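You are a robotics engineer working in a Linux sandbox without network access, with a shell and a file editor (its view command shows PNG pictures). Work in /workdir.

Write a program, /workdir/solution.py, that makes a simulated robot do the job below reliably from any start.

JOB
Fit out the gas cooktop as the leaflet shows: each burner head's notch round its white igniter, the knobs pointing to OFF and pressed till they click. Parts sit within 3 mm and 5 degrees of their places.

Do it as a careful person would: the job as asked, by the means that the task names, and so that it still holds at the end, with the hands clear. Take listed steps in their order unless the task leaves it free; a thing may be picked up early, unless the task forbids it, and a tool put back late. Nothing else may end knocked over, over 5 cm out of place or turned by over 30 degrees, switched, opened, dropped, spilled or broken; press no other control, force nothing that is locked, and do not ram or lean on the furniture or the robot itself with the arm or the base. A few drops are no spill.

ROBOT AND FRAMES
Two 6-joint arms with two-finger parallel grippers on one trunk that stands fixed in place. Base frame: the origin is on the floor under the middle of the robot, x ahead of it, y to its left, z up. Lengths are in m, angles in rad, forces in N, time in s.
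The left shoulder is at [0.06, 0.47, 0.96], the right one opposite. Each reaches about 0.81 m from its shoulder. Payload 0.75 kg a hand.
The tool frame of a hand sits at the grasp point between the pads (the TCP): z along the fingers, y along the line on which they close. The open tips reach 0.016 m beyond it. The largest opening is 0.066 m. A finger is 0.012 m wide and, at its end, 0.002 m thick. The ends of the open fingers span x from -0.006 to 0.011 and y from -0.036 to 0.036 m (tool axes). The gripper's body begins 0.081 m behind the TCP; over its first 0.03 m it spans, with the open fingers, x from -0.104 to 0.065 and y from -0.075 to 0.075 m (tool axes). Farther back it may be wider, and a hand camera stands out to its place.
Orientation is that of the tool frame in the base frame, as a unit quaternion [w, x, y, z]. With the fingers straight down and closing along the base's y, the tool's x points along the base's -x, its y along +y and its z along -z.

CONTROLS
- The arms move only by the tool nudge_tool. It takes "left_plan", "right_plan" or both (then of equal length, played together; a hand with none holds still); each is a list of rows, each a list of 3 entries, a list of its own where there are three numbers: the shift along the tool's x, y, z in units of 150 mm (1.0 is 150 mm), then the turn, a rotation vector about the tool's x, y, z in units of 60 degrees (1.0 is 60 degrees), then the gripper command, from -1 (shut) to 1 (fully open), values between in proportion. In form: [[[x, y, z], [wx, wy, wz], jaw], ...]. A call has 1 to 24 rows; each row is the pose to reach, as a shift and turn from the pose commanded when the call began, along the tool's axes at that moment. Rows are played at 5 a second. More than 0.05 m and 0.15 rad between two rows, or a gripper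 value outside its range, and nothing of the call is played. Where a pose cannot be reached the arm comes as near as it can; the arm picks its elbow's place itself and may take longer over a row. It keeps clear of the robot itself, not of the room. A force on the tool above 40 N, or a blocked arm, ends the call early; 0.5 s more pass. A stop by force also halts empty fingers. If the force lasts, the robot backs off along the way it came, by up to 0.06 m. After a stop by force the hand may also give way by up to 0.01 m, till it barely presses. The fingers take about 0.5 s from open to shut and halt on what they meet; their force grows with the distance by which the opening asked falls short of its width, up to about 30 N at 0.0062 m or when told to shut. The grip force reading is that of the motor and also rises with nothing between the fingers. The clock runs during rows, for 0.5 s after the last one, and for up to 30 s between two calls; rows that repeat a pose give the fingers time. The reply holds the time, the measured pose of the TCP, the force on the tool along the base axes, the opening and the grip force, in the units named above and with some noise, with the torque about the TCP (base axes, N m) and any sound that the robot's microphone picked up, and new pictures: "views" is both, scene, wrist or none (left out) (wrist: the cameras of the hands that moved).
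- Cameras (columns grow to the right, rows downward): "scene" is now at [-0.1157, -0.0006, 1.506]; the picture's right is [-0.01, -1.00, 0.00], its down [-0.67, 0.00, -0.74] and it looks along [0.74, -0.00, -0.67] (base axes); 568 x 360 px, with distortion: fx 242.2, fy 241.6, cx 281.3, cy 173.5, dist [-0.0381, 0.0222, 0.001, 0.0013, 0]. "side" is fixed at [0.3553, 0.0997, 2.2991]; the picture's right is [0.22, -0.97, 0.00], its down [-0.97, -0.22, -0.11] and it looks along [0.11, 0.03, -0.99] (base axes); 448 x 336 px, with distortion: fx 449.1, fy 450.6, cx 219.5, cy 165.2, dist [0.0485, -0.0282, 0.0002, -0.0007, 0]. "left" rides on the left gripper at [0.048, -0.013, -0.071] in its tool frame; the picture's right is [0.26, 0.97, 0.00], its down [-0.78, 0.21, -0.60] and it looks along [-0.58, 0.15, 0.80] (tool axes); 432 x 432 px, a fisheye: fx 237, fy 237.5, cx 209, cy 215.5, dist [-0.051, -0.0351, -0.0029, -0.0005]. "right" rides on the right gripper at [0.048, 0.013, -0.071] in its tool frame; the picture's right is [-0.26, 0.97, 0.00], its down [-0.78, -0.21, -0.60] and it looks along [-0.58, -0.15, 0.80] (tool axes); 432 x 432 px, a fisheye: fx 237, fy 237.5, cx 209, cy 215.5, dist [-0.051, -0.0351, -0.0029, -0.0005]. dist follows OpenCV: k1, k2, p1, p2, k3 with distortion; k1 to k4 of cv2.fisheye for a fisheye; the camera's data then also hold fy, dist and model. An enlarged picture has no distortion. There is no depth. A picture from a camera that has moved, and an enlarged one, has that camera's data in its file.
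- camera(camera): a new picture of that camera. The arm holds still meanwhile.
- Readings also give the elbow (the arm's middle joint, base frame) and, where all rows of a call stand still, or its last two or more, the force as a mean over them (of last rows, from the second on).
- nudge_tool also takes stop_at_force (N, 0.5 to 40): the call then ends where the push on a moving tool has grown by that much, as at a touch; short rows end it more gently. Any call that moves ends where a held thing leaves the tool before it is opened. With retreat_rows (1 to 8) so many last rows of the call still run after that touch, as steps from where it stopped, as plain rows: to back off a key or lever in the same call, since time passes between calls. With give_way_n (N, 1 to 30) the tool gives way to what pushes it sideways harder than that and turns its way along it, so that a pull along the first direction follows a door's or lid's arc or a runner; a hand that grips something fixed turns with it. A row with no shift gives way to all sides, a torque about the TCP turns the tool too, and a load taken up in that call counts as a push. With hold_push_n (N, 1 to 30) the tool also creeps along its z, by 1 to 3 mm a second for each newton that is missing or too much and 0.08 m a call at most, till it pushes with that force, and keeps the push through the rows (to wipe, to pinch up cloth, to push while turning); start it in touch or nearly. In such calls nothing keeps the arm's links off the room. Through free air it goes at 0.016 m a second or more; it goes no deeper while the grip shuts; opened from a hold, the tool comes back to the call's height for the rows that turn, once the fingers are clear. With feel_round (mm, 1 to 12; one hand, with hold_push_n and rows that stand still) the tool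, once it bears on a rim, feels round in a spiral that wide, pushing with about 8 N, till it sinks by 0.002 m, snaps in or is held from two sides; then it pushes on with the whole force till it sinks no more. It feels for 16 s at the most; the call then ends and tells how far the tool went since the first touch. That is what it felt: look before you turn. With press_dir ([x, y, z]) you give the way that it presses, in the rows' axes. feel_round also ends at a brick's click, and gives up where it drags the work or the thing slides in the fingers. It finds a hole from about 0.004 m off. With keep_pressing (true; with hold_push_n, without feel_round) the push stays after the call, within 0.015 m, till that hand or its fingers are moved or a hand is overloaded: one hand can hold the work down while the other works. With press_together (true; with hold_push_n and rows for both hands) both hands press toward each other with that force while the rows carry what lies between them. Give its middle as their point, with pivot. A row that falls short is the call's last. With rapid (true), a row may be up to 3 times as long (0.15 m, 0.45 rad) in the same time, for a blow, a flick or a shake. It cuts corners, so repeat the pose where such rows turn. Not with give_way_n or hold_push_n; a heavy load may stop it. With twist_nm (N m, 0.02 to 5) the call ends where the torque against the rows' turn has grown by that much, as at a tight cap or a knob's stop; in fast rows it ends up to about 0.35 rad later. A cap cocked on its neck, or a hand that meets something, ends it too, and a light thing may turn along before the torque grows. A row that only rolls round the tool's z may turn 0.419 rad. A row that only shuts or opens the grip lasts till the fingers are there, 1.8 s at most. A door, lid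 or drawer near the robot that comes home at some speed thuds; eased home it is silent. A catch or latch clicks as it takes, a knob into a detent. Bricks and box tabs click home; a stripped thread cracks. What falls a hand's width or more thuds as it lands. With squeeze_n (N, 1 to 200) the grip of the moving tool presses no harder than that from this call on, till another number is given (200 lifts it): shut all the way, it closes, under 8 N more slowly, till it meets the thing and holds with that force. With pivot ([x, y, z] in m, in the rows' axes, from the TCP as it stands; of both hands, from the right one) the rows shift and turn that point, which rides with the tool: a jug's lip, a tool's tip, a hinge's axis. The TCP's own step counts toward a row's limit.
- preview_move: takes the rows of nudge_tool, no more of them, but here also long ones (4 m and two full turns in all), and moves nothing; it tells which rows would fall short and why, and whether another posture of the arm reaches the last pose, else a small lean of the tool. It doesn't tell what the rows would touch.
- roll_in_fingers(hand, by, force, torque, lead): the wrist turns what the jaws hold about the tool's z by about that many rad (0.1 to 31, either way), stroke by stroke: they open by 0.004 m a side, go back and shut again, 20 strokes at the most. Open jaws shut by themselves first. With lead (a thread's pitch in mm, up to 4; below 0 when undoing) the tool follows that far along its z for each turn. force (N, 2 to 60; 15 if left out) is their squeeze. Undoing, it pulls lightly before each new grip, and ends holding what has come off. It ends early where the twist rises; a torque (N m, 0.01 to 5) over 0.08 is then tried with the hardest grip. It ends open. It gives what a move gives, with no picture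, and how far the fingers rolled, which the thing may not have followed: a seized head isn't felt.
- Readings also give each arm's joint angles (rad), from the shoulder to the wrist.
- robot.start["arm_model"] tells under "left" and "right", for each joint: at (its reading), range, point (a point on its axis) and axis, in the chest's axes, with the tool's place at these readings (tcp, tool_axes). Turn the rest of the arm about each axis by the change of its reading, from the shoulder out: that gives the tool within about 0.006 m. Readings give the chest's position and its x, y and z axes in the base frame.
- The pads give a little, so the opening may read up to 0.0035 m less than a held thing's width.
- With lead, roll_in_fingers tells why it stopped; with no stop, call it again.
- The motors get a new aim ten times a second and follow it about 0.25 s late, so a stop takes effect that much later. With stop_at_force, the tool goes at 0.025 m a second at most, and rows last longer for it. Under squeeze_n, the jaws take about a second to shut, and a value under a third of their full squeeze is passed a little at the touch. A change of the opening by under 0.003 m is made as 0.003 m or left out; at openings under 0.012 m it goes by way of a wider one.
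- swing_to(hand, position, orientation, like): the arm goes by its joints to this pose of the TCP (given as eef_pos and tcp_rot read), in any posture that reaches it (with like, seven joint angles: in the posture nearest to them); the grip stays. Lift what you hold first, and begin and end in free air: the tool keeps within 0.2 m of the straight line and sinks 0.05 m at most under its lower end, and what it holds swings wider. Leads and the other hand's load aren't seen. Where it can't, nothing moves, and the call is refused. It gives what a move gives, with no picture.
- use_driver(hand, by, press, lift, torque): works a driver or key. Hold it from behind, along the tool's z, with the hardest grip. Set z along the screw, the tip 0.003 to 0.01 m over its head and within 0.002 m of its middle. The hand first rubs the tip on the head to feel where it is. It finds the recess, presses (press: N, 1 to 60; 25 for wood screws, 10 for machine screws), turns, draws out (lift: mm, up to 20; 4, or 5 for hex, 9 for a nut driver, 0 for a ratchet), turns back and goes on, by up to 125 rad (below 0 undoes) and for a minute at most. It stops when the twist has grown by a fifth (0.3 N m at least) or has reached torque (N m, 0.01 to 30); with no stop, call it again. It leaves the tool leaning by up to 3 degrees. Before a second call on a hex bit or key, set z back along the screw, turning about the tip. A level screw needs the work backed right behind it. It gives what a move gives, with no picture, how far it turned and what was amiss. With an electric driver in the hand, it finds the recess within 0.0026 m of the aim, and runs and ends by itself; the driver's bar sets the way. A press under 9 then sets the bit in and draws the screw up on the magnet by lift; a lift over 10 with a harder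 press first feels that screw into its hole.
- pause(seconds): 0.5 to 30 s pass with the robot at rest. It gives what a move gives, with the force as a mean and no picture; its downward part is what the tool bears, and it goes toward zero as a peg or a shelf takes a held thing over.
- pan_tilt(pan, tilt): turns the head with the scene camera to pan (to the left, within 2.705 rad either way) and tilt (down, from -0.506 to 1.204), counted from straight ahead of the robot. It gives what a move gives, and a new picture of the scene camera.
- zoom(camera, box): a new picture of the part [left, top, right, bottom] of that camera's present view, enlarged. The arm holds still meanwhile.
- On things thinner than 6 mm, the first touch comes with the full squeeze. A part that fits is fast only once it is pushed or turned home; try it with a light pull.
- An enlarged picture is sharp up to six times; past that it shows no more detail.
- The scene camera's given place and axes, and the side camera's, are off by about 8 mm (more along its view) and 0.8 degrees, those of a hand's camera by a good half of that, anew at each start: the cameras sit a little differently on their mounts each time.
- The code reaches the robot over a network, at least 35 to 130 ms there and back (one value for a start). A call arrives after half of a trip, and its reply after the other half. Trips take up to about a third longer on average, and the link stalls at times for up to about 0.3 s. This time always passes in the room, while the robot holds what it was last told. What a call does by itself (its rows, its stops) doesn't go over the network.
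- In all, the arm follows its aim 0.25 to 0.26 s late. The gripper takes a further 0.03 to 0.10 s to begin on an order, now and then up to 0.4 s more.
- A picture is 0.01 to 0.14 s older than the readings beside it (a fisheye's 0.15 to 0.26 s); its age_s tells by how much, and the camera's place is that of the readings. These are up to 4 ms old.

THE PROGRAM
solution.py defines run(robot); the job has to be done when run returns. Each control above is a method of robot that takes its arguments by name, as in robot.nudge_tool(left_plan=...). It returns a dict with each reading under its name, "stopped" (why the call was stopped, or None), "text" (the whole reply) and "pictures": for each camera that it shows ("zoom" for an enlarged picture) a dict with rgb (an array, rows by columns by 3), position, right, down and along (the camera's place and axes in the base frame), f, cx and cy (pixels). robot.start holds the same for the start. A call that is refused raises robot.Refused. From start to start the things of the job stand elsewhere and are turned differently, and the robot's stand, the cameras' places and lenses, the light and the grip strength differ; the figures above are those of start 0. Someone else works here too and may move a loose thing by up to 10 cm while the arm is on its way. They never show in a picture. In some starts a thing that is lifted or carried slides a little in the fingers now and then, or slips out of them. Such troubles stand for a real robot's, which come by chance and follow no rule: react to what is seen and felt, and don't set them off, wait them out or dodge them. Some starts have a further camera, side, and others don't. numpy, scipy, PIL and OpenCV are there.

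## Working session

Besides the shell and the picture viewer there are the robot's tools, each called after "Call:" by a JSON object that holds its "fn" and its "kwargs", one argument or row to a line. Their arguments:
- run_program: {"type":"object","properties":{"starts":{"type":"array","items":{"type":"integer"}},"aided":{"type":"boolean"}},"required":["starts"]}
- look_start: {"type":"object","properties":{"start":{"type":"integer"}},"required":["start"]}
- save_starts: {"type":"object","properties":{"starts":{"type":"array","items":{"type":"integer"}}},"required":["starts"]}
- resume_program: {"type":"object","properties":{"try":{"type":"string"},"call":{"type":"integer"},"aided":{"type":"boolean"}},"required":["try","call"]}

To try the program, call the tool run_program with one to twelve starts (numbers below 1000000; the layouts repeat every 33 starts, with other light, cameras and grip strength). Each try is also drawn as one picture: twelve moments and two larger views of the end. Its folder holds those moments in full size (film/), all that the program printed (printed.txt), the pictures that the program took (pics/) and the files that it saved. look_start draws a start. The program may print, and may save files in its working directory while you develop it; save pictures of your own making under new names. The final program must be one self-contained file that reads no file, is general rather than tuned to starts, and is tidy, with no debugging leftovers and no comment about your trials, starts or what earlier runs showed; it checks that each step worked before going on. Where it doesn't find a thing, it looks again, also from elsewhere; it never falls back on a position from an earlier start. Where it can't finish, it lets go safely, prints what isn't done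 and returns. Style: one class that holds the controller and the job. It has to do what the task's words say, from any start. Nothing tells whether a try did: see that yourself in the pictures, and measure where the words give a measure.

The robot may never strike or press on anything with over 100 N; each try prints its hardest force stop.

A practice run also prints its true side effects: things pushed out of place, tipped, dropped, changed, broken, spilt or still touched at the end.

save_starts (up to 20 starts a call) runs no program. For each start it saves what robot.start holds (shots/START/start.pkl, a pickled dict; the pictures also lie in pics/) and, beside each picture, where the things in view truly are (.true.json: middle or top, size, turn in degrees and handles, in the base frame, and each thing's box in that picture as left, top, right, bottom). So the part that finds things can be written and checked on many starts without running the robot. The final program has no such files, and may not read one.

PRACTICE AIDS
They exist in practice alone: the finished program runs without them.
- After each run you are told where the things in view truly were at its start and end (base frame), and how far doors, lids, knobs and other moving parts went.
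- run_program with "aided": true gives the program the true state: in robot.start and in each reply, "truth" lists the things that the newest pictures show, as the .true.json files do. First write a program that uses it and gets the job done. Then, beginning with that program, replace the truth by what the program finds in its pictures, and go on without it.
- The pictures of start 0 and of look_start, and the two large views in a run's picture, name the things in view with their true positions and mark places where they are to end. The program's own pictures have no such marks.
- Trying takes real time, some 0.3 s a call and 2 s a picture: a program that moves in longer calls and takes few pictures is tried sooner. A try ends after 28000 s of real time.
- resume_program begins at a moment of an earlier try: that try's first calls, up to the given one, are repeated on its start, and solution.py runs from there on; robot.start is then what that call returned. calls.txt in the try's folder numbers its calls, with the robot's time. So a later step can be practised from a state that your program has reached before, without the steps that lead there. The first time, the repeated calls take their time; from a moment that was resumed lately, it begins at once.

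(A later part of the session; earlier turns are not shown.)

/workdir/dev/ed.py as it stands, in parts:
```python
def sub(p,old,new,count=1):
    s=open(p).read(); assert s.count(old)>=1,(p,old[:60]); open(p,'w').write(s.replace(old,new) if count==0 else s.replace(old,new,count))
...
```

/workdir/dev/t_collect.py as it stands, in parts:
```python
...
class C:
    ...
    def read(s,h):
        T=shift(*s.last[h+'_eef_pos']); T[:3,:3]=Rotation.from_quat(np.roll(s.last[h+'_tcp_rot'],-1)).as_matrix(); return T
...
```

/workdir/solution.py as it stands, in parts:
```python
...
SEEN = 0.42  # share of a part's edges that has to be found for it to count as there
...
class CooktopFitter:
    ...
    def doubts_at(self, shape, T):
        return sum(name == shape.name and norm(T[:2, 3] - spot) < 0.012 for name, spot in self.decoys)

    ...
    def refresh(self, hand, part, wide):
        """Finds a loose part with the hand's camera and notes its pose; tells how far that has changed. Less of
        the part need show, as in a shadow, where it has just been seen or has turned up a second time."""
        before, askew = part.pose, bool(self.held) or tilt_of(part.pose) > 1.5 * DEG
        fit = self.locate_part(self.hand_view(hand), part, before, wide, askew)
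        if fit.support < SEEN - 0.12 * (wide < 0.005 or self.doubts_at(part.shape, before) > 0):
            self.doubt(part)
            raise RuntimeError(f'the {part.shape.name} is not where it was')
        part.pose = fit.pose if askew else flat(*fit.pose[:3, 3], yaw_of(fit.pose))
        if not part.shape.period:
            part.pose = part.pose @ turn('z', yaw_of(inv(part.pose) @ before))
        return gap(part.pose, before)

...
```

```bash
cd /workdir; cat src/h_job.py
```

```text
    # ------------------------------------------------------------ sliding the cooktop

    def slid(self, point, way):
        """The cooktop's pose after a point of it has been drawn or pushed along a way; off centre, it turns too."""
        lever = np.cross(point - self.hob[:3, 3], way)[2] / norm(way) / 0.175
        share = 1 / (1 + lever ** 2)
        return nudged(self.hob, np.r_[share * way, 0, 0, share * norm(way) * lever / 0.175])

    def shortfall(self, part, hob):
        """By how much the cooktop stands too far off for a part. A stem has to be within reach before the heads
        cover the burners, and both have to be before the grates go on."""
        own, *stems = [distance_of('left', (hob @ other.place)[:3, 3]) for other in [part] + self.parts[-2:]]
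        stem = max(stems) if part.shape is GRATE else min(stems) if part.shape.brass else 0.0
        return max(own, stem + 0.01) - part.shape.reach

    def plan_tow(self, part):
        """Where to take hold of the cooktop and which way to draw it: by the farthest stem within easy reach,
        else by the small burner while that is bare, else by the nearer stem at full stretch."""
        far, near = sorted(self.hob @ shift(*np.transpose(STEMS) * MM), key=lambda T: -distance_of('left', T[:3, 3]))
        burner = self.hob @ shift(*np.array(BURNERS['small']) * MM)
        for place, handle, most, reach in ((far, STEM_HANDLE, 0.11, 0.705), (near, STEM_HANDLE, 0.045, 0.705),
                                           (burner, BURNER_HANDLE, 0.07, 0.705 * (not self.parts[3].fitted)),
                                           (near, STEM_HANDLE, 0.045, 0.74)):
            point = place[:3, 3]
            for way in np.outer(np.arange(0.012, most, 0.003), toward_shoulder('left', point)):
                if self.shortfall(part, self.slid(point, way)) < -0.006 - max(0, part.shape.reach - 0.71):
                    break
            costs = self.rate('left', handle, np.array([place, shift(*way) @ place]), self.maps_without(None)).sum(0)
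            if distance_of('left', point) < reach and np.isfinite(costs.min()):
                return point, way, handle, inv(self.hob) @ place @ handle.holds[np.argmin(costs)]
        raise RuntimeError('the cooktop is out of reach')

    def tow(self, part):
        """Draws the cooktop near enough for a part, after setting aside what lies in its way."""
        hand, (point, way, handle, hold) = 'left', self.plan_tow(part)
        swept = [(COOKTOP.solids, self.slid(point, share * way)) for share in (0.5, 1)]
        for other in self.parts:
            if other.pose is not None and not other.fitted and other.shape.radius < 0.05:
                if self.clearance(self.height_map(0.002, other, False, swept), other.pose, other.shape.sole) < -0.035:
                    move = self.plan(other, swept)
                    if np.isfinite(move.cost):
                        return self.carry_out(move)
        if not self.surveyed:
            return self.start_over()
        self.park('right')
        self.travel(hand, within_reach(hand, shift(z=0.045) @ self.hob @ hold), handle.opening)
        self.locate_hob(self.hand_view(hand))
        self.reviewed = False
        self.settle(hand, self.hob @ hold, finger_tips(handle.opening), 0.0015, 0.025)
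        self.shut_on(hand, 'cooktop', handle.width, 200)
        self.glide(hand, way * (1 + 0.005 / norm(way)), 0.003)
        self.relax(hand)
        return self.start_over()

    def is_displaced(self):
        off = gap(self.hob, self.hob_home)
        return norm(off[:2]) > 0.042 and off[0] < -0.01

    def push_back(self):
        """Pushes the cooktop by its near edge toward where it stood; near a corner, where it gives more easily."""
        hand, rim, pushes = 'left', COOKTOP.edges[:, :3], []
        azimuths = wrap(yaw_of(self.hob), np.pi) + np.arange(-40, 11, 10) * DEG
        for side, azimuth, lean, length in grid(span(0.21, 0.035), azimuths, np.array([12, 20, 32]) * DEG,
                                                np.arange(0.02, 0.14, 0.01)):
            point = (self.hob @ shift(-0.135 * np.sign(self.hob[0, 0]), side, -0.024))[:3, 3]
            direction = turn('z', azimuth)[:3, 0]
            start = shift(*point - 0.025 * direction) @ aim(azimuth, lean) @ shift(z=-0.016)
            after = self.slid(point, length * direction)
            off, beyond = gap(after, self.hob_home), (apply(after, rim).max(0) - apply(self.hob_home, rim).max(0))[0]
            central = abs(np.cross(point - self.hob[:3, 3], direction)[2]) < 0.14
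            room = joint_room(inverse(hand, np.array([start, shift(*(length + 0.027) * direction) @ start]))).min()
            cost = norm(off[:2]) + 0.08 * abs(off[5]) + 3 * max(0, beyond + 0.005) + central - min(room, 0)
            cost += 0.02 * abs(azimuth - azimuth_of(hand, point)) + 0.02 * abs(lean - 20 * DEG)
            pushes.append((cost, start, direction, length))
        _, start, direction, length = min(pushes, key=lambda push: push[0])
        self.pushes, self.reviewed = self.pushes + 1, False
        self.park('right')
        self.travel(hand, shift(z=0.08) @ start, 0.0)
        self.glide(hand, np.array([0, 0, -0.08]), 0.01)
        self.glide(hand, (length + 0.027) * direction, 0.003)
        self.glide(hand, -0.03 * direction)
        self.start_over()

    # ------------------------------------------------------------ the job

    def still_holding(self):
        hand, width = self.held.hand, self.held.part.shape.width
        self.set_jaw(hand, 0.0)
        return self.opening(hand) > 0.5 * width

    def withdraw(self, hand):
        if not self.parked[hand]:
            if self.tool(hand)[2, 3] < TABLE + 0.2:
                self.set_jaw(hand, min(self.opening(hand) + 0.016, MAX_OPENING), squeeze_n=200)
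                self.rise(hand, 0.06)
            try:
                self.swing_home(hand)
            except self.robot.Refused:
                self.park(hand)

    def let_go_of_all(self):
        """Puts down what is still in the fingers and takes both arms out of the way."""
        if self.held:
            hand, part, last = self.held.hand, self.held.part, self.load_pose()
            self.withdraw(HANDS[hand == 'left'])
            if self.still_holding():
                self.get_rid()
            else:
                self.held, part.pose, part.last = None, None, last
        for hand in HANDS:
            self.withdraw(hand)

    def start_over(self):
        self.let_go_of_all()
        self.survey()
        self.surveyed = True

    def advance(self):
        """Makes the next move; tells whether there was one to make."""
        part = self.next_part()
        if self.hob_home is None:
            self.calibrate()
        elif part is None and (self.reviewed or self.pushes) and self.pushes < 5 and self.is_displaced():
            self.push_back()
        elif part is not None and part.pose is None:
            self.look_for(part)
        elif not self.reviewed:
            self.review()
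        elif part is None:
            return False
        elif not self.held and self.shortfall(part, self.hob) > 0:
            self.tow(part)
        else:
            self.carry_out(self.plan(part))
        return True

    def work(self):
        """Makes move after move, with a fresh look at everything after each setback; then clears the hands."""
        setbacks, unsure = [], True
        for _ in range(MAX_MOVES):
            try:
                if unsure:
                    self.start_over()
                unsure = False
                if not self.advance():
                    break
            except self.troubles as trouble:
                print('Setback:', trouble)
                setbacks.append((str(trouble), sum(part.fitted for part in self.parts)))
                unsure = True
                if len(setbacks) == MAX_SETBACKS or setbacks.count(setbacks[-1]) == 4:
                    break
        for _ in range(3):
            try:
                self.let_go_of_all()
                break
            except self.troubles as trouble:
                print('Setback:', trouble)
        left_over = [part.shape.name for part in self.parts if not part.fitted]
        print('Not fitted: ' + ', '.join(left_over) if left_over else 'The cooktop is fitted out.')


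def run(robot):
    CooktopFitter(robot).work()
```

```bash
cd /workdir; cp -r src dev/src_047; python3 - <<'EOF'
exec(open('/workdir/dev/ed.py').read())
sub(G,"""        if fit.support < SEEN - 0.12 * (wide < 0.005 or self.doubts_at(part.shape, before) > 0):
""","""        likely = wide < 0.005 or (self.doubts_at(part.shape, before) > 0 and before[2, 3] < self.hob[2, 3] + 0.005)
        if fit.support < SEEN - 0.12 * likely:
""")
EOF
python3 dev/build.py; awk 'length>120{print FILENAME": "FNR}' solution.py; python3 -m pyflakes solution.py 2>&1 | head; cat src/a_geom.py src/c_parts.py src/d_move.py
```

```text
1772 lines
python3.13: No module named pyflakes
"""Fits out a two-burner gas cooktop: drip rings, heads, caps, grates, bezels, knobs."""
from types import SimpleNamespace as Record

import cv2
import numpy as np
from scipy.optimize import least_squares, linear_sum_assignment
from scipy.spatial import Delaunay
from scipy.spatial.transform import Rotation

MM = 1e-3
DEG = np.pi / 180
HANDS = ('left', 'right')
MAX_MOVES, MAX_SETBACKS = 100, 14


# ---------------------------------------------------------------- poses (4 x 4, also in stacks)

def shift(x=0.0, y=0.0, z=0.0):
    x, y, z = np.broadcast_arrays(x, y, z)
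    T = np.tile(np.eye(4), x.shape + (1, 1))
    T[..., 0, 3], T[..., 1, 3], T[..., 2, 3] = x, y, z
    return T


def turn(axis, angle):
    i, j = {'x': (1, 2), 'y': (2, 0), 'z': (0, 1)}[axis]
    T = np.tile(np.eye(4), np.shape(angle) + (1, 1))
    T[..., i, i] = T[..., j, j] = np.cos(angle)
    T[..., j, i] = np.sin(angle)
    T[..., i, j] = -np.sin(angle)
    return T


def flat(x, y, z, yaw):
    return shift(x, y, z) @ turn('z', yaw)


def twist(v):
    """Pose from a shift and a rotation vector."""
    T = shift(*v[:3])
    T[:3, :3] = Rotation.from_rotvec(v[3:]).as_matrix()
    return T


def untwist(T):
    return np.r_[T[:3, 3], Rotation.from_matrix(T[:3, :3]).as_rotvec()]


def gap(A, B):
    """Shift and rotation vector, in the base axes, that lead from pose B to pose A."""
    return np.r_[A[:3, 3] - B[:3, 3], Rotation.from_matrix(A[:3, :3] @ B[:3, :3].T).as_rotvec()]


def nudged(T, v):
    """T moved by a shift and turned in place by a rotation vector, both in the base axes."""
    out = twist(np.r_[0, 0, 0, v[3:]]) @ T
    out[:3, 3] = T[:3, 3] + v[:3]
    return out


def apply(T, points):
    return points @ np.swapaxes(T[..., :3, :3], -1, -2) + T[..., None, :3, 3]


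def yaw_of(T):
    return np.arctan2(T[..., 1, 0] - T[..., 0, 1], T[..., 0, 0] + T[..., 1, 1])


def tilt_of(T):
    return np.arccos(np.clip(T[2, 2], -1, 1))


def wrap(angle, period=2 * np.pi):
    return (angle + period / 2) % period - period / 2


def grid(*axes):
    return np.stack(np.meshgrid(*axes, indexing='ij'), -1).reshape(-1, len(axes))


def span(half, step):
    return np.arange(-half, half + step / 2, step)


inv = np.linalg.inv
norm = np.linalg.norm
DOWN = np.diag([-1.0, 1.0, -1.0, 1.0])
TILTS = np.array([np.eye(4)] + [turn('z', azimuth) @ turn('y', angle) @ turn('z', -azimuth) for angle, azimuth
                                in grid([4, 9, 15, 22, 30], np.arange(0, 360, 30)) * DEG])


def aim(azimuth, lean, roll=0.0):
    """Tool orientation: fingers down, their tips swung by lean toward the azimuth."""
    return turn('z', azimuth) @ turn('y', -np.asarray(lean)) @ DOWN @ turn('z', roll)


# ---------------------------------------------------------------- the arm

SHOULDER = {'left': np.array([0.06, 0.47, 0.96]), 'right': np.array([0.06, -0.47, 0.96])}
UPPER_ARM, FOREARM, HAND, CRANK = 0.3058, 0.3000, 0.1997, 0.1961
FLANGE = turn('y', -np.pi / 2) @ DOWN
JOINT_LOW = np.array([-1.7, -1.5, 0.42, -2.2, 0.28, -2.95])
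JOINT_HIGH = np.array([1.7, 1.18, 2.85, 2.2, 2.1, 2.95])
JOINT_STOPS = np.array([-3.0, -1.8, 0.25, -3.0, 0.0, -3.04]), np.array([3.0, 1.215, 3.09, 3.0, 2.19, 3.04])
MAX_OPENING = 0.066
MAX_STRAIN = 0.97


def forward(hand, q):
    q = np.moveaxis(q, -1, 0)
    elbow = shift(*SHOULDER[hand]) @ turn('z', q[0]) @ turn('y', q[1] + CRANK - np.pi / 2) @ shift(UPPER_ARM)
    wrist = elbow @ turn('y', q[2] - CRANK) @ shift(FOREARM)
    return wrist @ turn('x', q[3]) @ turn('y', q[4]) @ turn('x', q[5]) @ FLANGE @ shift(z=HAND)


def inverse(hand, T):
    """Joint angles, elbow up; out of reach, the elbow's angle comes out below its limit."""
    w = T[..., :3, 3] - HAND * T[..., :3, 2] - SHOULDER[hand]
    azimuth, out = np.arctan2(w[..., 1], w[..., 0]), np.hypot(w[..., 0], w[..., 1])
    cos = (out ** 2 + w[..., 2] ** 2 - UPPER_ARM ** 2 - FOREARM ** 2) / (2 * UPPER_ARM * FOREARM)
    bend = np.arccos(np.clip(cos, -1, 1))
    rise = np.arctan2(w[..., 2], out) + np.arctan2(FOREARM * np.sin(bend), UPPER_ARM + FOREARM * np.cos(bend))
    M = turn('y', rise - bend) @ turn('z', -azimuth) @ T @ FLANGE.T
    return np.stack([azimuth, np.pi / 2 - CRANK - rise, bend + CRANK, np.arctan2(M[..., 1, 0], -M[..., 2, 0]),
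                     np.arccos(np.clip(M[..., 0, 0], -1, 1)), np.arctan2(M[..., 0, 1], M[..., 0, 2])], -1)


def joint_room(q):
    """Angle by which the tightest joint stays inside its limits."""
    return np.minimum(q - JOINT_LOW, JOINT_HIGH - q).min(-1)


def within_reach(hand, T):
    """The poses, drawn toward the shoulder as far as needed to leave the elbow a little bent."""
    w = T[..., :3, 3] - HAND * T[..., :3, 2] - SHOULDER[hand]
    out = np.hypot(w[..., 0], w[..., 1])
    share = np.minimum(np.sqrt(0.603 ** 2 - w[..., 2] ** 2) / out - 1, 0)
    return shift(w[..., 0] * share, w[..., 1] * share) @ T


def joint_lag(q, load):
    """Angles by which the joints sag under the arm's weight and a load (kg), and by which friction makes them trail."""
    upper, fore = UPPER_ARM * np.sin(q[1] + CRANK), FOREARM * np.sin(q[1] + q[2])
    wrist = turn('y', q[1] + q[2] - np.pi / 2) @ turn('x', q[3])
    fingers = (wrist @ turn('y', q[4]))[:3, 0]
    out, weight = HAND * fingers[0], np.cross(fingers, [0, 0, -1])
    sag = np.array([0, 0.42 + 3.44 * upper + 0.28 * fore + 0.17 * out, -0.26 + 3.04 * fore + 0.51 * out,
                    0.33 * weight @ wrist[:3, 0], 0.44 * weight @ wrist[:3, 1] - 0.04, 0])
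    reach = upper + fore + out
    sag += load * np.r_[0, 2.9 * reach, 1.6 * (fore + out), 1.6 * weight @ wrist[:3, :2], 0]
    friction = [max(0.48 - 0.47 * reach, 0.2), 1.55 * reach - 0.04, 0.25 + 0.55 * (fore + out), 0.19, 0.16, 0.25]
    return sag * DEG, np.array(friction) * DEG


def azimuth_of(hand, point):
    return np.arctan2(point[..., 1] - SHOULDER[hand][1], point[..., 0] - SHOULDER[hand][0])


def distance_of(hand, point):
    return norm(point[..., :2] - SHOULDER[hand][:2], axis=-1)


def toward_shoulder(hand, point):
    return np.r_[SHOULDER[hand][:2] - point[:2], 0] / distance_of(hand, point)


def shoulder_strain(hand, tools, loads, weight):
    """Share of its strength that the shoulder needs to lift the tool and a weight (kg) at these poses."""
    q = inverse(hand, tools)
    return (1.34 * UPPER_ARM * np.sin(q[..., 1] + CRANK) + 0.725 * FOREARM * np.sin(q[..., 1] + q[..., 2])
            + 0.259 * distance_of(hand, tools[..., :3, 3]) + 0.72 * weight * distance_of(hand, loads[..., :3, 3]))


# ---------------------------------------------------------------- the things, in mm
# The cooktop's origin is the middle of its plate; x points away from the knobs, y toward the large burner.
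# A part's origin is the middle of its foot; x points along a head's notch and a knob's white line.

TABLE = 0.74
PLATE = 46
BURNERS = {'large': (28, 118), 'small': (28, -118)}
STEMS = ((-99.8, 45), (-99.8, -45))
LEG = 77.9
CORNERS = [(1, 1), (-1, 1), (-1, -1), (1, -1)]


def cooktop_shape():
    sockets = [tube(5.8, 9.2, 0, 3.9, x + a * LEG, y + b * LEG) for x, y in BURNERS.values() for a, b in CORNERS]
    black = sockets + [tube(0, 10.9, 0, 4.3, x, y) for x, y in STEMS]
    solids = black + [box(115, 210, -PLATE, -4), box(134.8, 229.6, -4, -1.4), box(131, 226, -1.4, 0)]
    solids += [tube(0, 3, 0, 21.5, x, y) for x, y in STEMS]
    edges = [black_edges(solid, 20) for solid in black]
    rim = [(134.8 * a, 229.6 * b, -1.4) for a, b in CORNERS]
    edges += [line(rim[i - 1], rim[i], 16) for i in range(4)]
    for (x, y), radius in zip(BURNERS.values(), (29.5, 24.5)):
        solids += [tube(0, 34, 0, 4, x, y), tube(11.7, radius, 0, 15.5, x, y), tube(0, 2, 0, 28.5, x + 5 - radius, y)]
    return Record(name='cooktop', solids=solids, outlined=black, edges=np.vstack(edges))


def underside(solids, room):
    """Points all over the lower faces of the solids, with so much room under those that bear nothing."""
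    points = []
    for is_box, x, y, a, b, low, _ in solids / np.r_[1, np.full(6, MM)]:
        low = max(low - room, 0)
        if is_box:
            points += [(x + i, y + j, low) for i, j in grid(span(a, min(a, 8)), span(b, min(b, 8)))]
        else:
            for radius in np.linspace(b, a, int((b - a) / 8) + 1):
                points += list(circle(radius, low, x, y, 4 + int(radius))[:, :3] / MM)
    return (np.array(points) - [0, 0, np.min(points, 0)[2]]) * MM


def part_shape(name, solids, edges, face, holds, **more):
    """Face: points on its top. Mark: the edges that tell its turn. Period: the turn after which it is the same,
    0 if round. Pegs: the points that have to meet their holes. Depth: how far they sink in. Slack: how high
    it may seem to stand when it is in. Clear: the height at which it passes over its place. Reach: how far from
    the shoulder that place may be."""
    shape = Record(name=name, kind=name.split()[-1], solids=solids, outlined=solids, face=face[:, :3], mark=None,
                   radius=max(np.hypot(s[1], s[2]) + s[4] for s in solids), height=max(s[6] for s in solids),
                   holds=np.array([h[0] for h in holds]), effort=np.array([h[1] for h in holds]),
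                   sole=underside(solids, 4), bottom=underside(solids, 0), pegs=np.zeros((1, 3)), period=0.0,
                   brass=False, weight=0.0, slack=0.003, reach=1.0, blur=0.002)
    vars(shape).update(more)
    shape.plain = np.vstack(edges)
    shape.edges = shape.plain if shape.mark is None else np.vstack([shape.plain, shape.mark])
    return shape


def pinch(point, orientation):
    """Tool pose that has the point between the pads, 5 mm from the tips."""
    return shift(*np.array(point) * MM) @ orientation @ shift(-0.003, 0, -0.011)


def disc_holds(lowest, avoid=()):
    """Holds across the diameter, with the tips no lower than that, each with a cost."""
    holds = []
    for azimuth in np.arange(0, 360, 15):
        if any(abs(wrap(azimuth + 90 - angle, 180)) < 25 for angle in avoid):
            continue
        for lean in np.array([-18, -9, 0, 9, 17, 24, 30, 35, 40, 45, 49]) * DEG:
            z = lowest + 5 * (np.cos(lean) + abs(np.sin(lean)))
            holds.append((pinch((0, 0, z), aim(azimuth * DEG, lean)), 6 * lean ** 2 + 3 * max(0, -lean)))
    return holds


def ring_shape():
    solids = [tube(34.7, 56, 1.3, 3), tube(56.5, 59, 4, 8), tube(59, 61.5, 8, 12.6), tube(61.2, 64.2, 12.6, 14.2)]
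    edges = [circle(64.2, z, count=64, shows=GLOSSY) for z in (12.6, 14.2)] + [circle(61.2, 14.2), circle(55.7, 3)]
    edges += [circle(34.7, z, shows=GLOSSY) for z in (1.3, 3)]
    holds = [(turn('z', azimuth * DEG) @ pinch((-60.3, 0, 10), aim(0, 27 * DEG, roll * DEG)), 0.0)
             for azimuth in np.arange(0, 360, 15) for roll in (-90, 90)]
    return part_shape('drip ring', solids, edges, circle(46, 3.5, count=12), holds, width=0.003, opening=0.022,
                      squeeze=30, depth=0.005, clear=0.028, reach=0.745)


def head_shape(size, radius):
    solids = [tube(14.4, radius, 17.3, 23.6), tube(0, radius, 10, 17.3), tube(0, 11, 0, 10)]
    edges = [circle(radius, 23.6), circle(14.4, 24), circle(14.4, 17.3), circle(7.8, 17.3, count=32),
             circle(radius, 17), circle(radius, 10, shows=GLOSSY)]
    notch = [(radius - 0.5, 4.1, 24), (radius - 8.2, 4.1, 24), (radius - 8.2, -4.1, 24), (radius - 0.5, -4.1, 24)]
    return part_shape(size + ' burner head', solids, edges, circle(19, 24, count=12), disc_holds(12.5, [0]),
                      mark=np.vstack([line(a, b, 6) for a, b in zip(notch, notch[1:])]), period=2 * np.pi, brass=True,
                      pegs=np.array([(0, 0, 0), (radius - 5, 0, 10)]) * MM, width=2 * radius * MM,
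                      opening=MAX_OPENING, squeeze=20, depth=0.0096, slack=0.0058, clear=0.013, reach=0.71)


def cap_shape(size, radius):
    solids = [tube(0, radius, 5.8, 12.6), tube(0, 13.5, 0, 5.8)]
    edges = [circle(radius, 5.8, count=64, shows=GLOSSY), circle(radius, 12.6, count=64)]
    return part_shape(size + ' burner cap', solids, edges, circle(radius - 6, 12, count=12), disc_holds(4.5),
                      width=2 * radius * MM, opening=MAX_OPENING, squeeze=14, depth=0.006, slack=0.0048,
                      clear=0.007, height=0.014, blur=0.025)


def grate_shape():
    frame = [box(82.2, 3.85, 37.4, 45.5, 0, side * LEG) for side in (1, -1)]
    frame += [box(3.85, 82.2, 37.4, 45.5, side * LEG, 0) for side in (1, -1)]
    prongs = [box(29.5, 3.07, 42.1, 51, side * 52.1, 0) for side in (1, -1)]
    prongs += [box(3.07, 29.5, 42.1, 51, 0, side * 52.1) for side in (1, -1)]
    legs = [tube(0, 4.17, 0, 37.4, a * LEG, b * LEG) for a, b in CORNERS]
    edges = [black_edges(bar, 14) for bar in frame] + [black_edges(bar, 8) for bar in prongs]
    edges += [black_edges(leg, 8) for leg in legs] + [flanks(4.17, 0, 37.4, a * LEG, b * LEG) for a, b in CORNERS]
    face = np.array([(a * x, b * y, 44) for a, b in CORNERS for x, y in ((LEG, 40), (40, LEG), (50, 0), (0, 50))])
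    holds = [(turn('z', quarter * np.pi / 2) @ pinch((-29, 0, 46), aim(0, lean * DEG)), (lean / 15 - 3) ** 2)
             for quarter in range(4) for lean in (9, 17, 24, 30, 35, 40, 45, 50)]
    return part_shape('grate', frame + prongs + legs, edges, face * MM, holds, period=np.pi / 2, radius=0.116,
                      pegs=np.array([(a * LEG, b * LEG, 0) for a, b in CORNERS]) * MM, width=0.006, opening=0.026,
                      squeeze=200, depth=0.0035, slack=0.0025, clear=0.004, weight=0.5, reach=0.66)


def bezel_shape():
    edges = [circle(23.45, 7.6), circle(11.5, 7.6)] + [circle(r, 0.2, count=20, shows=GLOSSY) for r in (11.5, 23.45)]
    return part_shape('bezel', [tube(11.5, 23.45, 0.2, 7.6)], edges, circle(17, 8, count=12), disc_holds(1.2),
                      width=0.047, opening=0.062, squeeze=14, depth=0.005, clear=0.030, blur=0.006)


def knob_shape():
    edges = [circle(16.9, 23.4, shows=GLOSSY), circle(18, 0, shows=GLOSSY)]
    stripe = [(15, 1.75, 24.5), (1.7, 1.75, 24.5), (1.7, -1.75, 24.5), (15, -1.75, 24.5)]
    mark = np.vstack([line(a, b, count) for a, b, count in zip(stripe, stripe[1:], (10, 2, 10))])
    return part_shape('knob', [tube(0, 16.9, 0, 23.4), tube(0, 18, 0, 1)], edges, circle(10, 24, count=12),
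                      disc_holds(9, [0]), mark=mark, period=2 * np.pi, width=0.035, opening=0.052, squeeze=200,
                      depth=0.0135, clear=0.018, height=0.025)


def frame_holds():
    return [(turn('z', quarter * np.pi / 2) @ pinch((-42, side * LEG, 42), aim(0, lean * DEG)), lean / 20)
            for quarter in range(4) for side in (1, -1) for lean in (17, 30, 40, 47)]


def handle_shape(holds, width, opening):
    """Holds by which something is drawn along without being lifted."""
    return Record(holds=np.array([h[0] for h in holds]), effort=np.array([h[1] for h in holds]), width=width,
                  opening=opening, clear=0.0, weight=0.0)


COOKTOP, RING, GRATE, BEZEL, KNOB = cooktop_shape(), ring_shape(), grate_shape(), bezel_shape(), knob_shape()
HEADS = {'large': head_shape('large', 29.7), 'small': head_shape('small', 24.7)}
CAPS = {'large': cap_shape('large', 30), 'small': cap_shape('small', 25)}
STEM_HANDLE = handle_shape(disc_holds(9), 0.006, 0.026)
BURNER_HANDLE = handle_shape(disc_holds(6), 0.049, MAX_OPENING)
FRAME_HANDLE = handle_shape(frame_holds(), 0.008, 0.026)
LEAFLET = [box(60, 250, -PLATE, top, front + 60, 15) for front, top in ((165, 5), (190, 60), (220, 130), (255, 220))]

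# The leaflet's steps: the part, and its place as x, y, z and turn on the cooktop.
STEPS = ([(RING, (*BURNERS[size], 0, 0)) for size in BURNERS]
         + [(HEADS[size], (*BURNERS[size], 6, 180)) for size in BURNERS]
         + [(CAPS[size], (*BURNERS[size], 24, 0)) for size in BURNERS]
         + [(GRATE, (*BURNERS[size], 0, 0)) for size in BURNERS]
         + [(BEZEL, (*stem, 0, 0)) for stem in STEMS] + [(KNOB, (*stem, 8, 0)) for stem in STEMS])

# A finger, from the line on which the tips meet: its pointed end and its root, as convex hulls.
FINGER = [np.array([(8, 0, 16), (-2, 0, 16), (8, 1.6, 16), (-2, 1.6, 16), (17, 21.5, -28), (-25, 6, -50),
                    (10, 3, -35), (-20, 30, -50)]) * MM,
          np.array([(16, 3, -30), (16, 32, -30), (22, 3, -40), (22, 32, -40), (20, 3, -60), (20, 45, -60),
                    (-35, 6, -66), (-35, 45, -66)]) * MM]


def finger_tips(opening):
    return np.array([(0.003, side * opening / 2, 0.016) for side in (1, -1)])


def finger_points(opening):
    """Points all through the hulls of both fingers, in the tool frame."""
    share = np.linspace(0, 1, 6)[:, None, None, None]
    filled = [(hull[:, None] * share + hull * (1 - share)).reshape(-1, 3) for hull in FINGER]
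    return [(points + [0, opening / 2, 0]) * [1, side, 1] for points in filled for side in (1, -1)]


def finger_edges(opening):
    edges = []
    for side in (1, -1):
        y = opening / 2 / MM - 0.1
        back, tip, far = (8, side * (y + 1.6), 15.8), (8, side * y, 15.8), (-1.9, side * y, 15.8)
        outline = np.vstack([line((15.1, side * (y + 17.6), -20), back, 20), line(tip, far, 12),
                             line(far, (-21.6, side * (y + 5.5), -40), 20)])
        outline[:, 6] = side
        edges.append(outline)
    return np.vstack(edges)


def hand_points(opening, width=None):
    """Points on the outside of the fingers as they shut down to a width, and on the gripper's body with its camera."""
    fingers = []
    for z, back, front, inner, outer in ((16, -2, 8, 0, 1.6), (6, -5, 10, 0, 6), (-2, -8, 11.5, 1, 9.5),
                                         (-10, -11, 13, 2, 13), (-17, -13, 15, 3, 17), (-24, -16, 16, 3, 21),
                                         (-30, -18, 18, 4, 30), (-40, -21, 21, 4, 35), (-50, -25, 21, 4, 40),
                                         (-60, -28, 22, 4, 45)):
        inner, outer = inner + (width if width and z < 0 else opening) / 2 / MM, outer + opening / 2 / MM
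        rim = [(x, y) for x in (back, front) for y in np.linspace(inner, outer, int((outer - inner) / 10) + 2)]
        fingers += [(x, side * y, z) for x, y in rim + [((back + front) / 2, outer)] for side in (1, -1)]
    body = [(x, y, z) for x in (-104, -60, -20, 20) for y in (-75, -40, 0, 40, 75) for z in (-81, -111)
            if x > -100 or abs(y) < 50]
    body += [(x, y, z) for x, z in ((40, -64), (66, -78)) for y in (-30, -10, 10, 30)]
    return np.array(fingers) * MM, np.array(body) * MM


class CooktopFitter:
    """Drives both arms by what the cameras show, and works through the leaflet's steps. A step that goes otherwise
    than planned raises RuntimeError; the job then looks at everything again and plans anew."""

    def __init__(self, robot):
        self.robot = robot
        self.troubles = (RuntimeError, ValueError, robot.Refused)
        self.reading = robot.start
        self.command = {hand: self.read_pose(hand) for hand in HANDS}
        self.target = dict(self.command)
        self.heading = {hand: np.zeros(6) for hand in HANDS}
        self.jaw = dict.fromkeys(HANDS, MAX_OPENING)
        self.parked = dict.fromkeys(HANDS, False)
        self.offsets = {hand: np.zeros(6) for hand in HANDS}
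        self.mount = {}
        self.scene, self.scene_fix = None, np.eye(4)
        self.hob = self.hob_home = None
        self.table = self.leaflet = None
        self.parts = [Record(shape=shape, place=flat(x * MM, y * MM, z * MM, yaw * DEG), pose=None, last=None,
                             fitted=False) for shape, (x, y, z, yaw) in STEPS]
        self.decoys, self.pushes = [], 0
        self.surveyed, self.reviewed = False, True
        self.held = None

    # ------------------------------------------------------------ readings and motion

    def call(self, control, **arguments):
        reply = getattr(self.robot, control)(**arguments)
        if 'left_eef_pos' in reply:
            self.reading = reply
        return reply

    def read_pose(self, hand):
        T = shift(*self.reading[hand + '_eef_pos'])
        T[:3, :3] = Rotation.from_quat(np.roll(self.reading[hand + '_tcp_rot'], -1)).as_matrix()
        return T

    def opening(self, hand):
        return self.reading[hand + '_opening']

    @staticmethod
    def rejoint(hand, T, offsets):
        """The pose that the tool takes when these angles are added to its joints."""
        q = inverse(hand, T)
        return forward(hand, q + offsets) @ inv(forward(hand, q)) @ T

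    def tool(self, hand):
        """Where the tool truly is."""
        return self.rejoint(hand, self.read_pose(hand), self.offsets[hand])

    def load_of(self, hand):
        return self.held.part.shape.weight if self.held and self.held.hand == hand else 0.0

    def order_for(self, hand, before, T, push):
        """The pose to command so that the tool goes on from one true pose to the next, against sag and friction,
        and pushes straight down there with the weight of so many kg."""
        start, q = inverse(hand, np.array([before, T]))
        self.heading[hand] = np.clip(self.heading[hand] + (q - start) / (0.06 * DEG), -1, 1)
        sag, friction = joint_lag(q, self.load_of(hand) - push)
        return forward(hand, np.clip(q + self.heading[hand] * friction - sag - self.offsets[hand], *JOINT_STOPS))

    def play(self, hand, poses, opening=None, push=0.0, **options):
        """Takes the tool through the poses, with rows between them where they lie far apart."""
        if opening is not None:
            self.jaw[hand] = opening
        self.parked[hand] = False
        rows = []
        for pose in poses:
            before, step = self.target[hand], gap(pose, self.target[hand])
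            lifting = -np.diff(inverse(hand, np.array([before, pose]))[:, 1])[0] if self.load_of(hand) else 0.0
            count = int(max(norm(step[:3]) / 0.04, norm(step[3:]) / 0.12, lifting / (1.2 * DEG))) + 1
            for share in np.arange(1, count + 1) / count:
                T = nudged(before, step * share)
                order = self.order_for(hand, self.target[hand], T, push)
                rows += self.bridge(rows[-1] if rows else self.command[hand], order)
                self.target[hand] = T
        jaw = float(np.clip(2 * self.jaw[hand] / MAX_OPENING - 1, -1, 1))
        for first in range(0, len(rows), 24):
            steps = [untwist(inv(self.command[hand]) @ row) for row in rows[first:first + 24]]
            plan = [[(s[:3] / 0.15).tolist(), (s[3:] / (60 * DEG)).tolist(), jaw] for s in steps]
            reply = self.call('nudge_tool', **{hand + '_plan': plan}, **options)
            self.command[hand] = rows[first + len(steps) - 1]
            if reply['stopped'] or 'reach' in reply['text'] or 'commanded pose is now' in reply['text']:
                self.command[hand], self.target[hand] = self.read_pose(hand), self.tool(hand)
                raise RuntimeError(reply['stopped'] or 'a pose was out of reach')
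        return reply

    @staticmethod
    def bridge(before, pose):
        """Rows from one commanded pose to the next, none of them too long."""
        step = gap(pose, before)
        count = int(max(norm(step[:3]) / 0.049, norm(step[3:]) / 0.147)) + 1
        return [nudged(before, step * (i + 1) / count) for i in range(count)]

    def set_jaw(self, hand, opening, **options):
        self.play(hand, [self.target[hand]] * 2, opening, **options)

    def relax(self, hand):
        """Takes back whatever the tool presses with, and leaves it where it is."""
        self.target[hand], self.heading[hand] = self.tool(hand), np.zeros(6)
        self.play(hand, [self.target[hand]] * 2)

    def glide(self, hand, way, step=0.005, **options):
        """Moves the tool by a shift in the base axes, in short rows."""
        shares = np.linspace(0, 1, int(norm(way) / step) + 2)[1:]
        return self.play(hand, list(shift(*np.outer(way, shares)) @ self.target[hand]), **options)

    def rise(self, hand, height):
        """Straight up by so much, and back toward the shoulder as far as the reach demands."""
        self.glide(hand, gap(within_reach(hand, shift(z=height) @ self.target[hand]), self.target[hand])[:3], 0.012)

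    def travel(self, hand, T, opening=None):
        """Takes the empty hand to T by its joints, high enough to pass over everything."""
        ends = inverse(hand, np.array([self.target[hand], T]))
        heights, points = self.height_map(margin=0.012), np.vstack(hand_points(MAX_OPENING))
        count = int(np.abs(ends[1] - ends[0]).max() / 0.12) + 2
        line_of = np.linspace(0, 1, count + 1)[:, None]
        for lift in np.arange(0, 0.4, 0.025):
            raised = ends - [0, lift, 0, 0, 0, 0]
            path = forward(hand, raised[0] + (raised[1] - raised[0]) * line_of)
            if self.clearance(heights, path, points).min() > 0.025:
                break
        self.play(hand, ([path[0]] if lift else []) + list(path) + [T] * 3, opening)

    def park(self, hand):
        if not self.parked[hand]:
            self.travel(hand, self.parking_pose(hand))
            self.parked[hand] = True

    @staticmethod
    def parking_pose(hand):
        return shift(*SHOULDER[hand]) @ turn('z', 0.5 if hand == 'left' else 0.08) @ shift(0.27, 0, 0.09) @ DOWN

    def swing_home(self, hand):
        """Parks the arm from free air by an absolute move, after which its commanded pose is known for certain."""
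        T, mirror = self.parking_pose(hand), -1 if hand == 'left' else 1
        q = inverse(hand, T)
        reply = self.call('swing_to', hand=hand, position=T[:3, 3].tolist(),
                          orientation=np.roll(Rotation.from_matrix(T[:3, :3]).as_quat(), 1).tolist(),
                          like=[mirror * q[0], q[1], 0.0, q[2], mirror * q[3], q[4], mirror * q[5]])
        self.command[hand] = self.read_pose(hand) if reply['stopped'] else T
        self.target[hand] = self.tool(hand)
        self.parked[hand] = not reply['stopped']

    def miss(self, hand, T, points):
        """How far these points of the tool frame are from where they would be at pose T."""
        return apply(self.tool(hand), points) - apply(T, points)

    def settle(self, hand, T, points, tolerance, headroom=0.01):
        """Comes down onto T from so far above. The joints stick, so each gets a run-up from the same side
        every time, which makes the error repeat; it is taken off the next approach."""
        goal = T
        for attempt in range(10):
            way = shift(z=np.linspace(headroom, 0, int(headroom / 0.005) + 2)) @ goal
            above, q = inverse(hand, way[[0, -1]])
            side = np.where(np.abs(above - q) > 0.2 * DEG, np.sign(above - q), [1, -1, -1, 1, 1, 1])
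            self.play(hand, [way[0], self.rejoint(hand, way[0], side * 0.5 * DEG), *way])
            error = self.miss(hand, T, points)
            sideways = norm(error[:, :2], axis=1).max()
            if sideways < tolerance * (1 + 0.12 * attempt) and np.abs(error[:, 2]).max() < 0.0025 + tolerance:
                break
            change = gap(T, self.tool(hand)) * (0.8 if sideways > 0.003 else 1 / (2 + attempt / 2))
            change[2] = np.clip(change[2], -0.003, 0.008)
            goal = nudged(goal, change)
```

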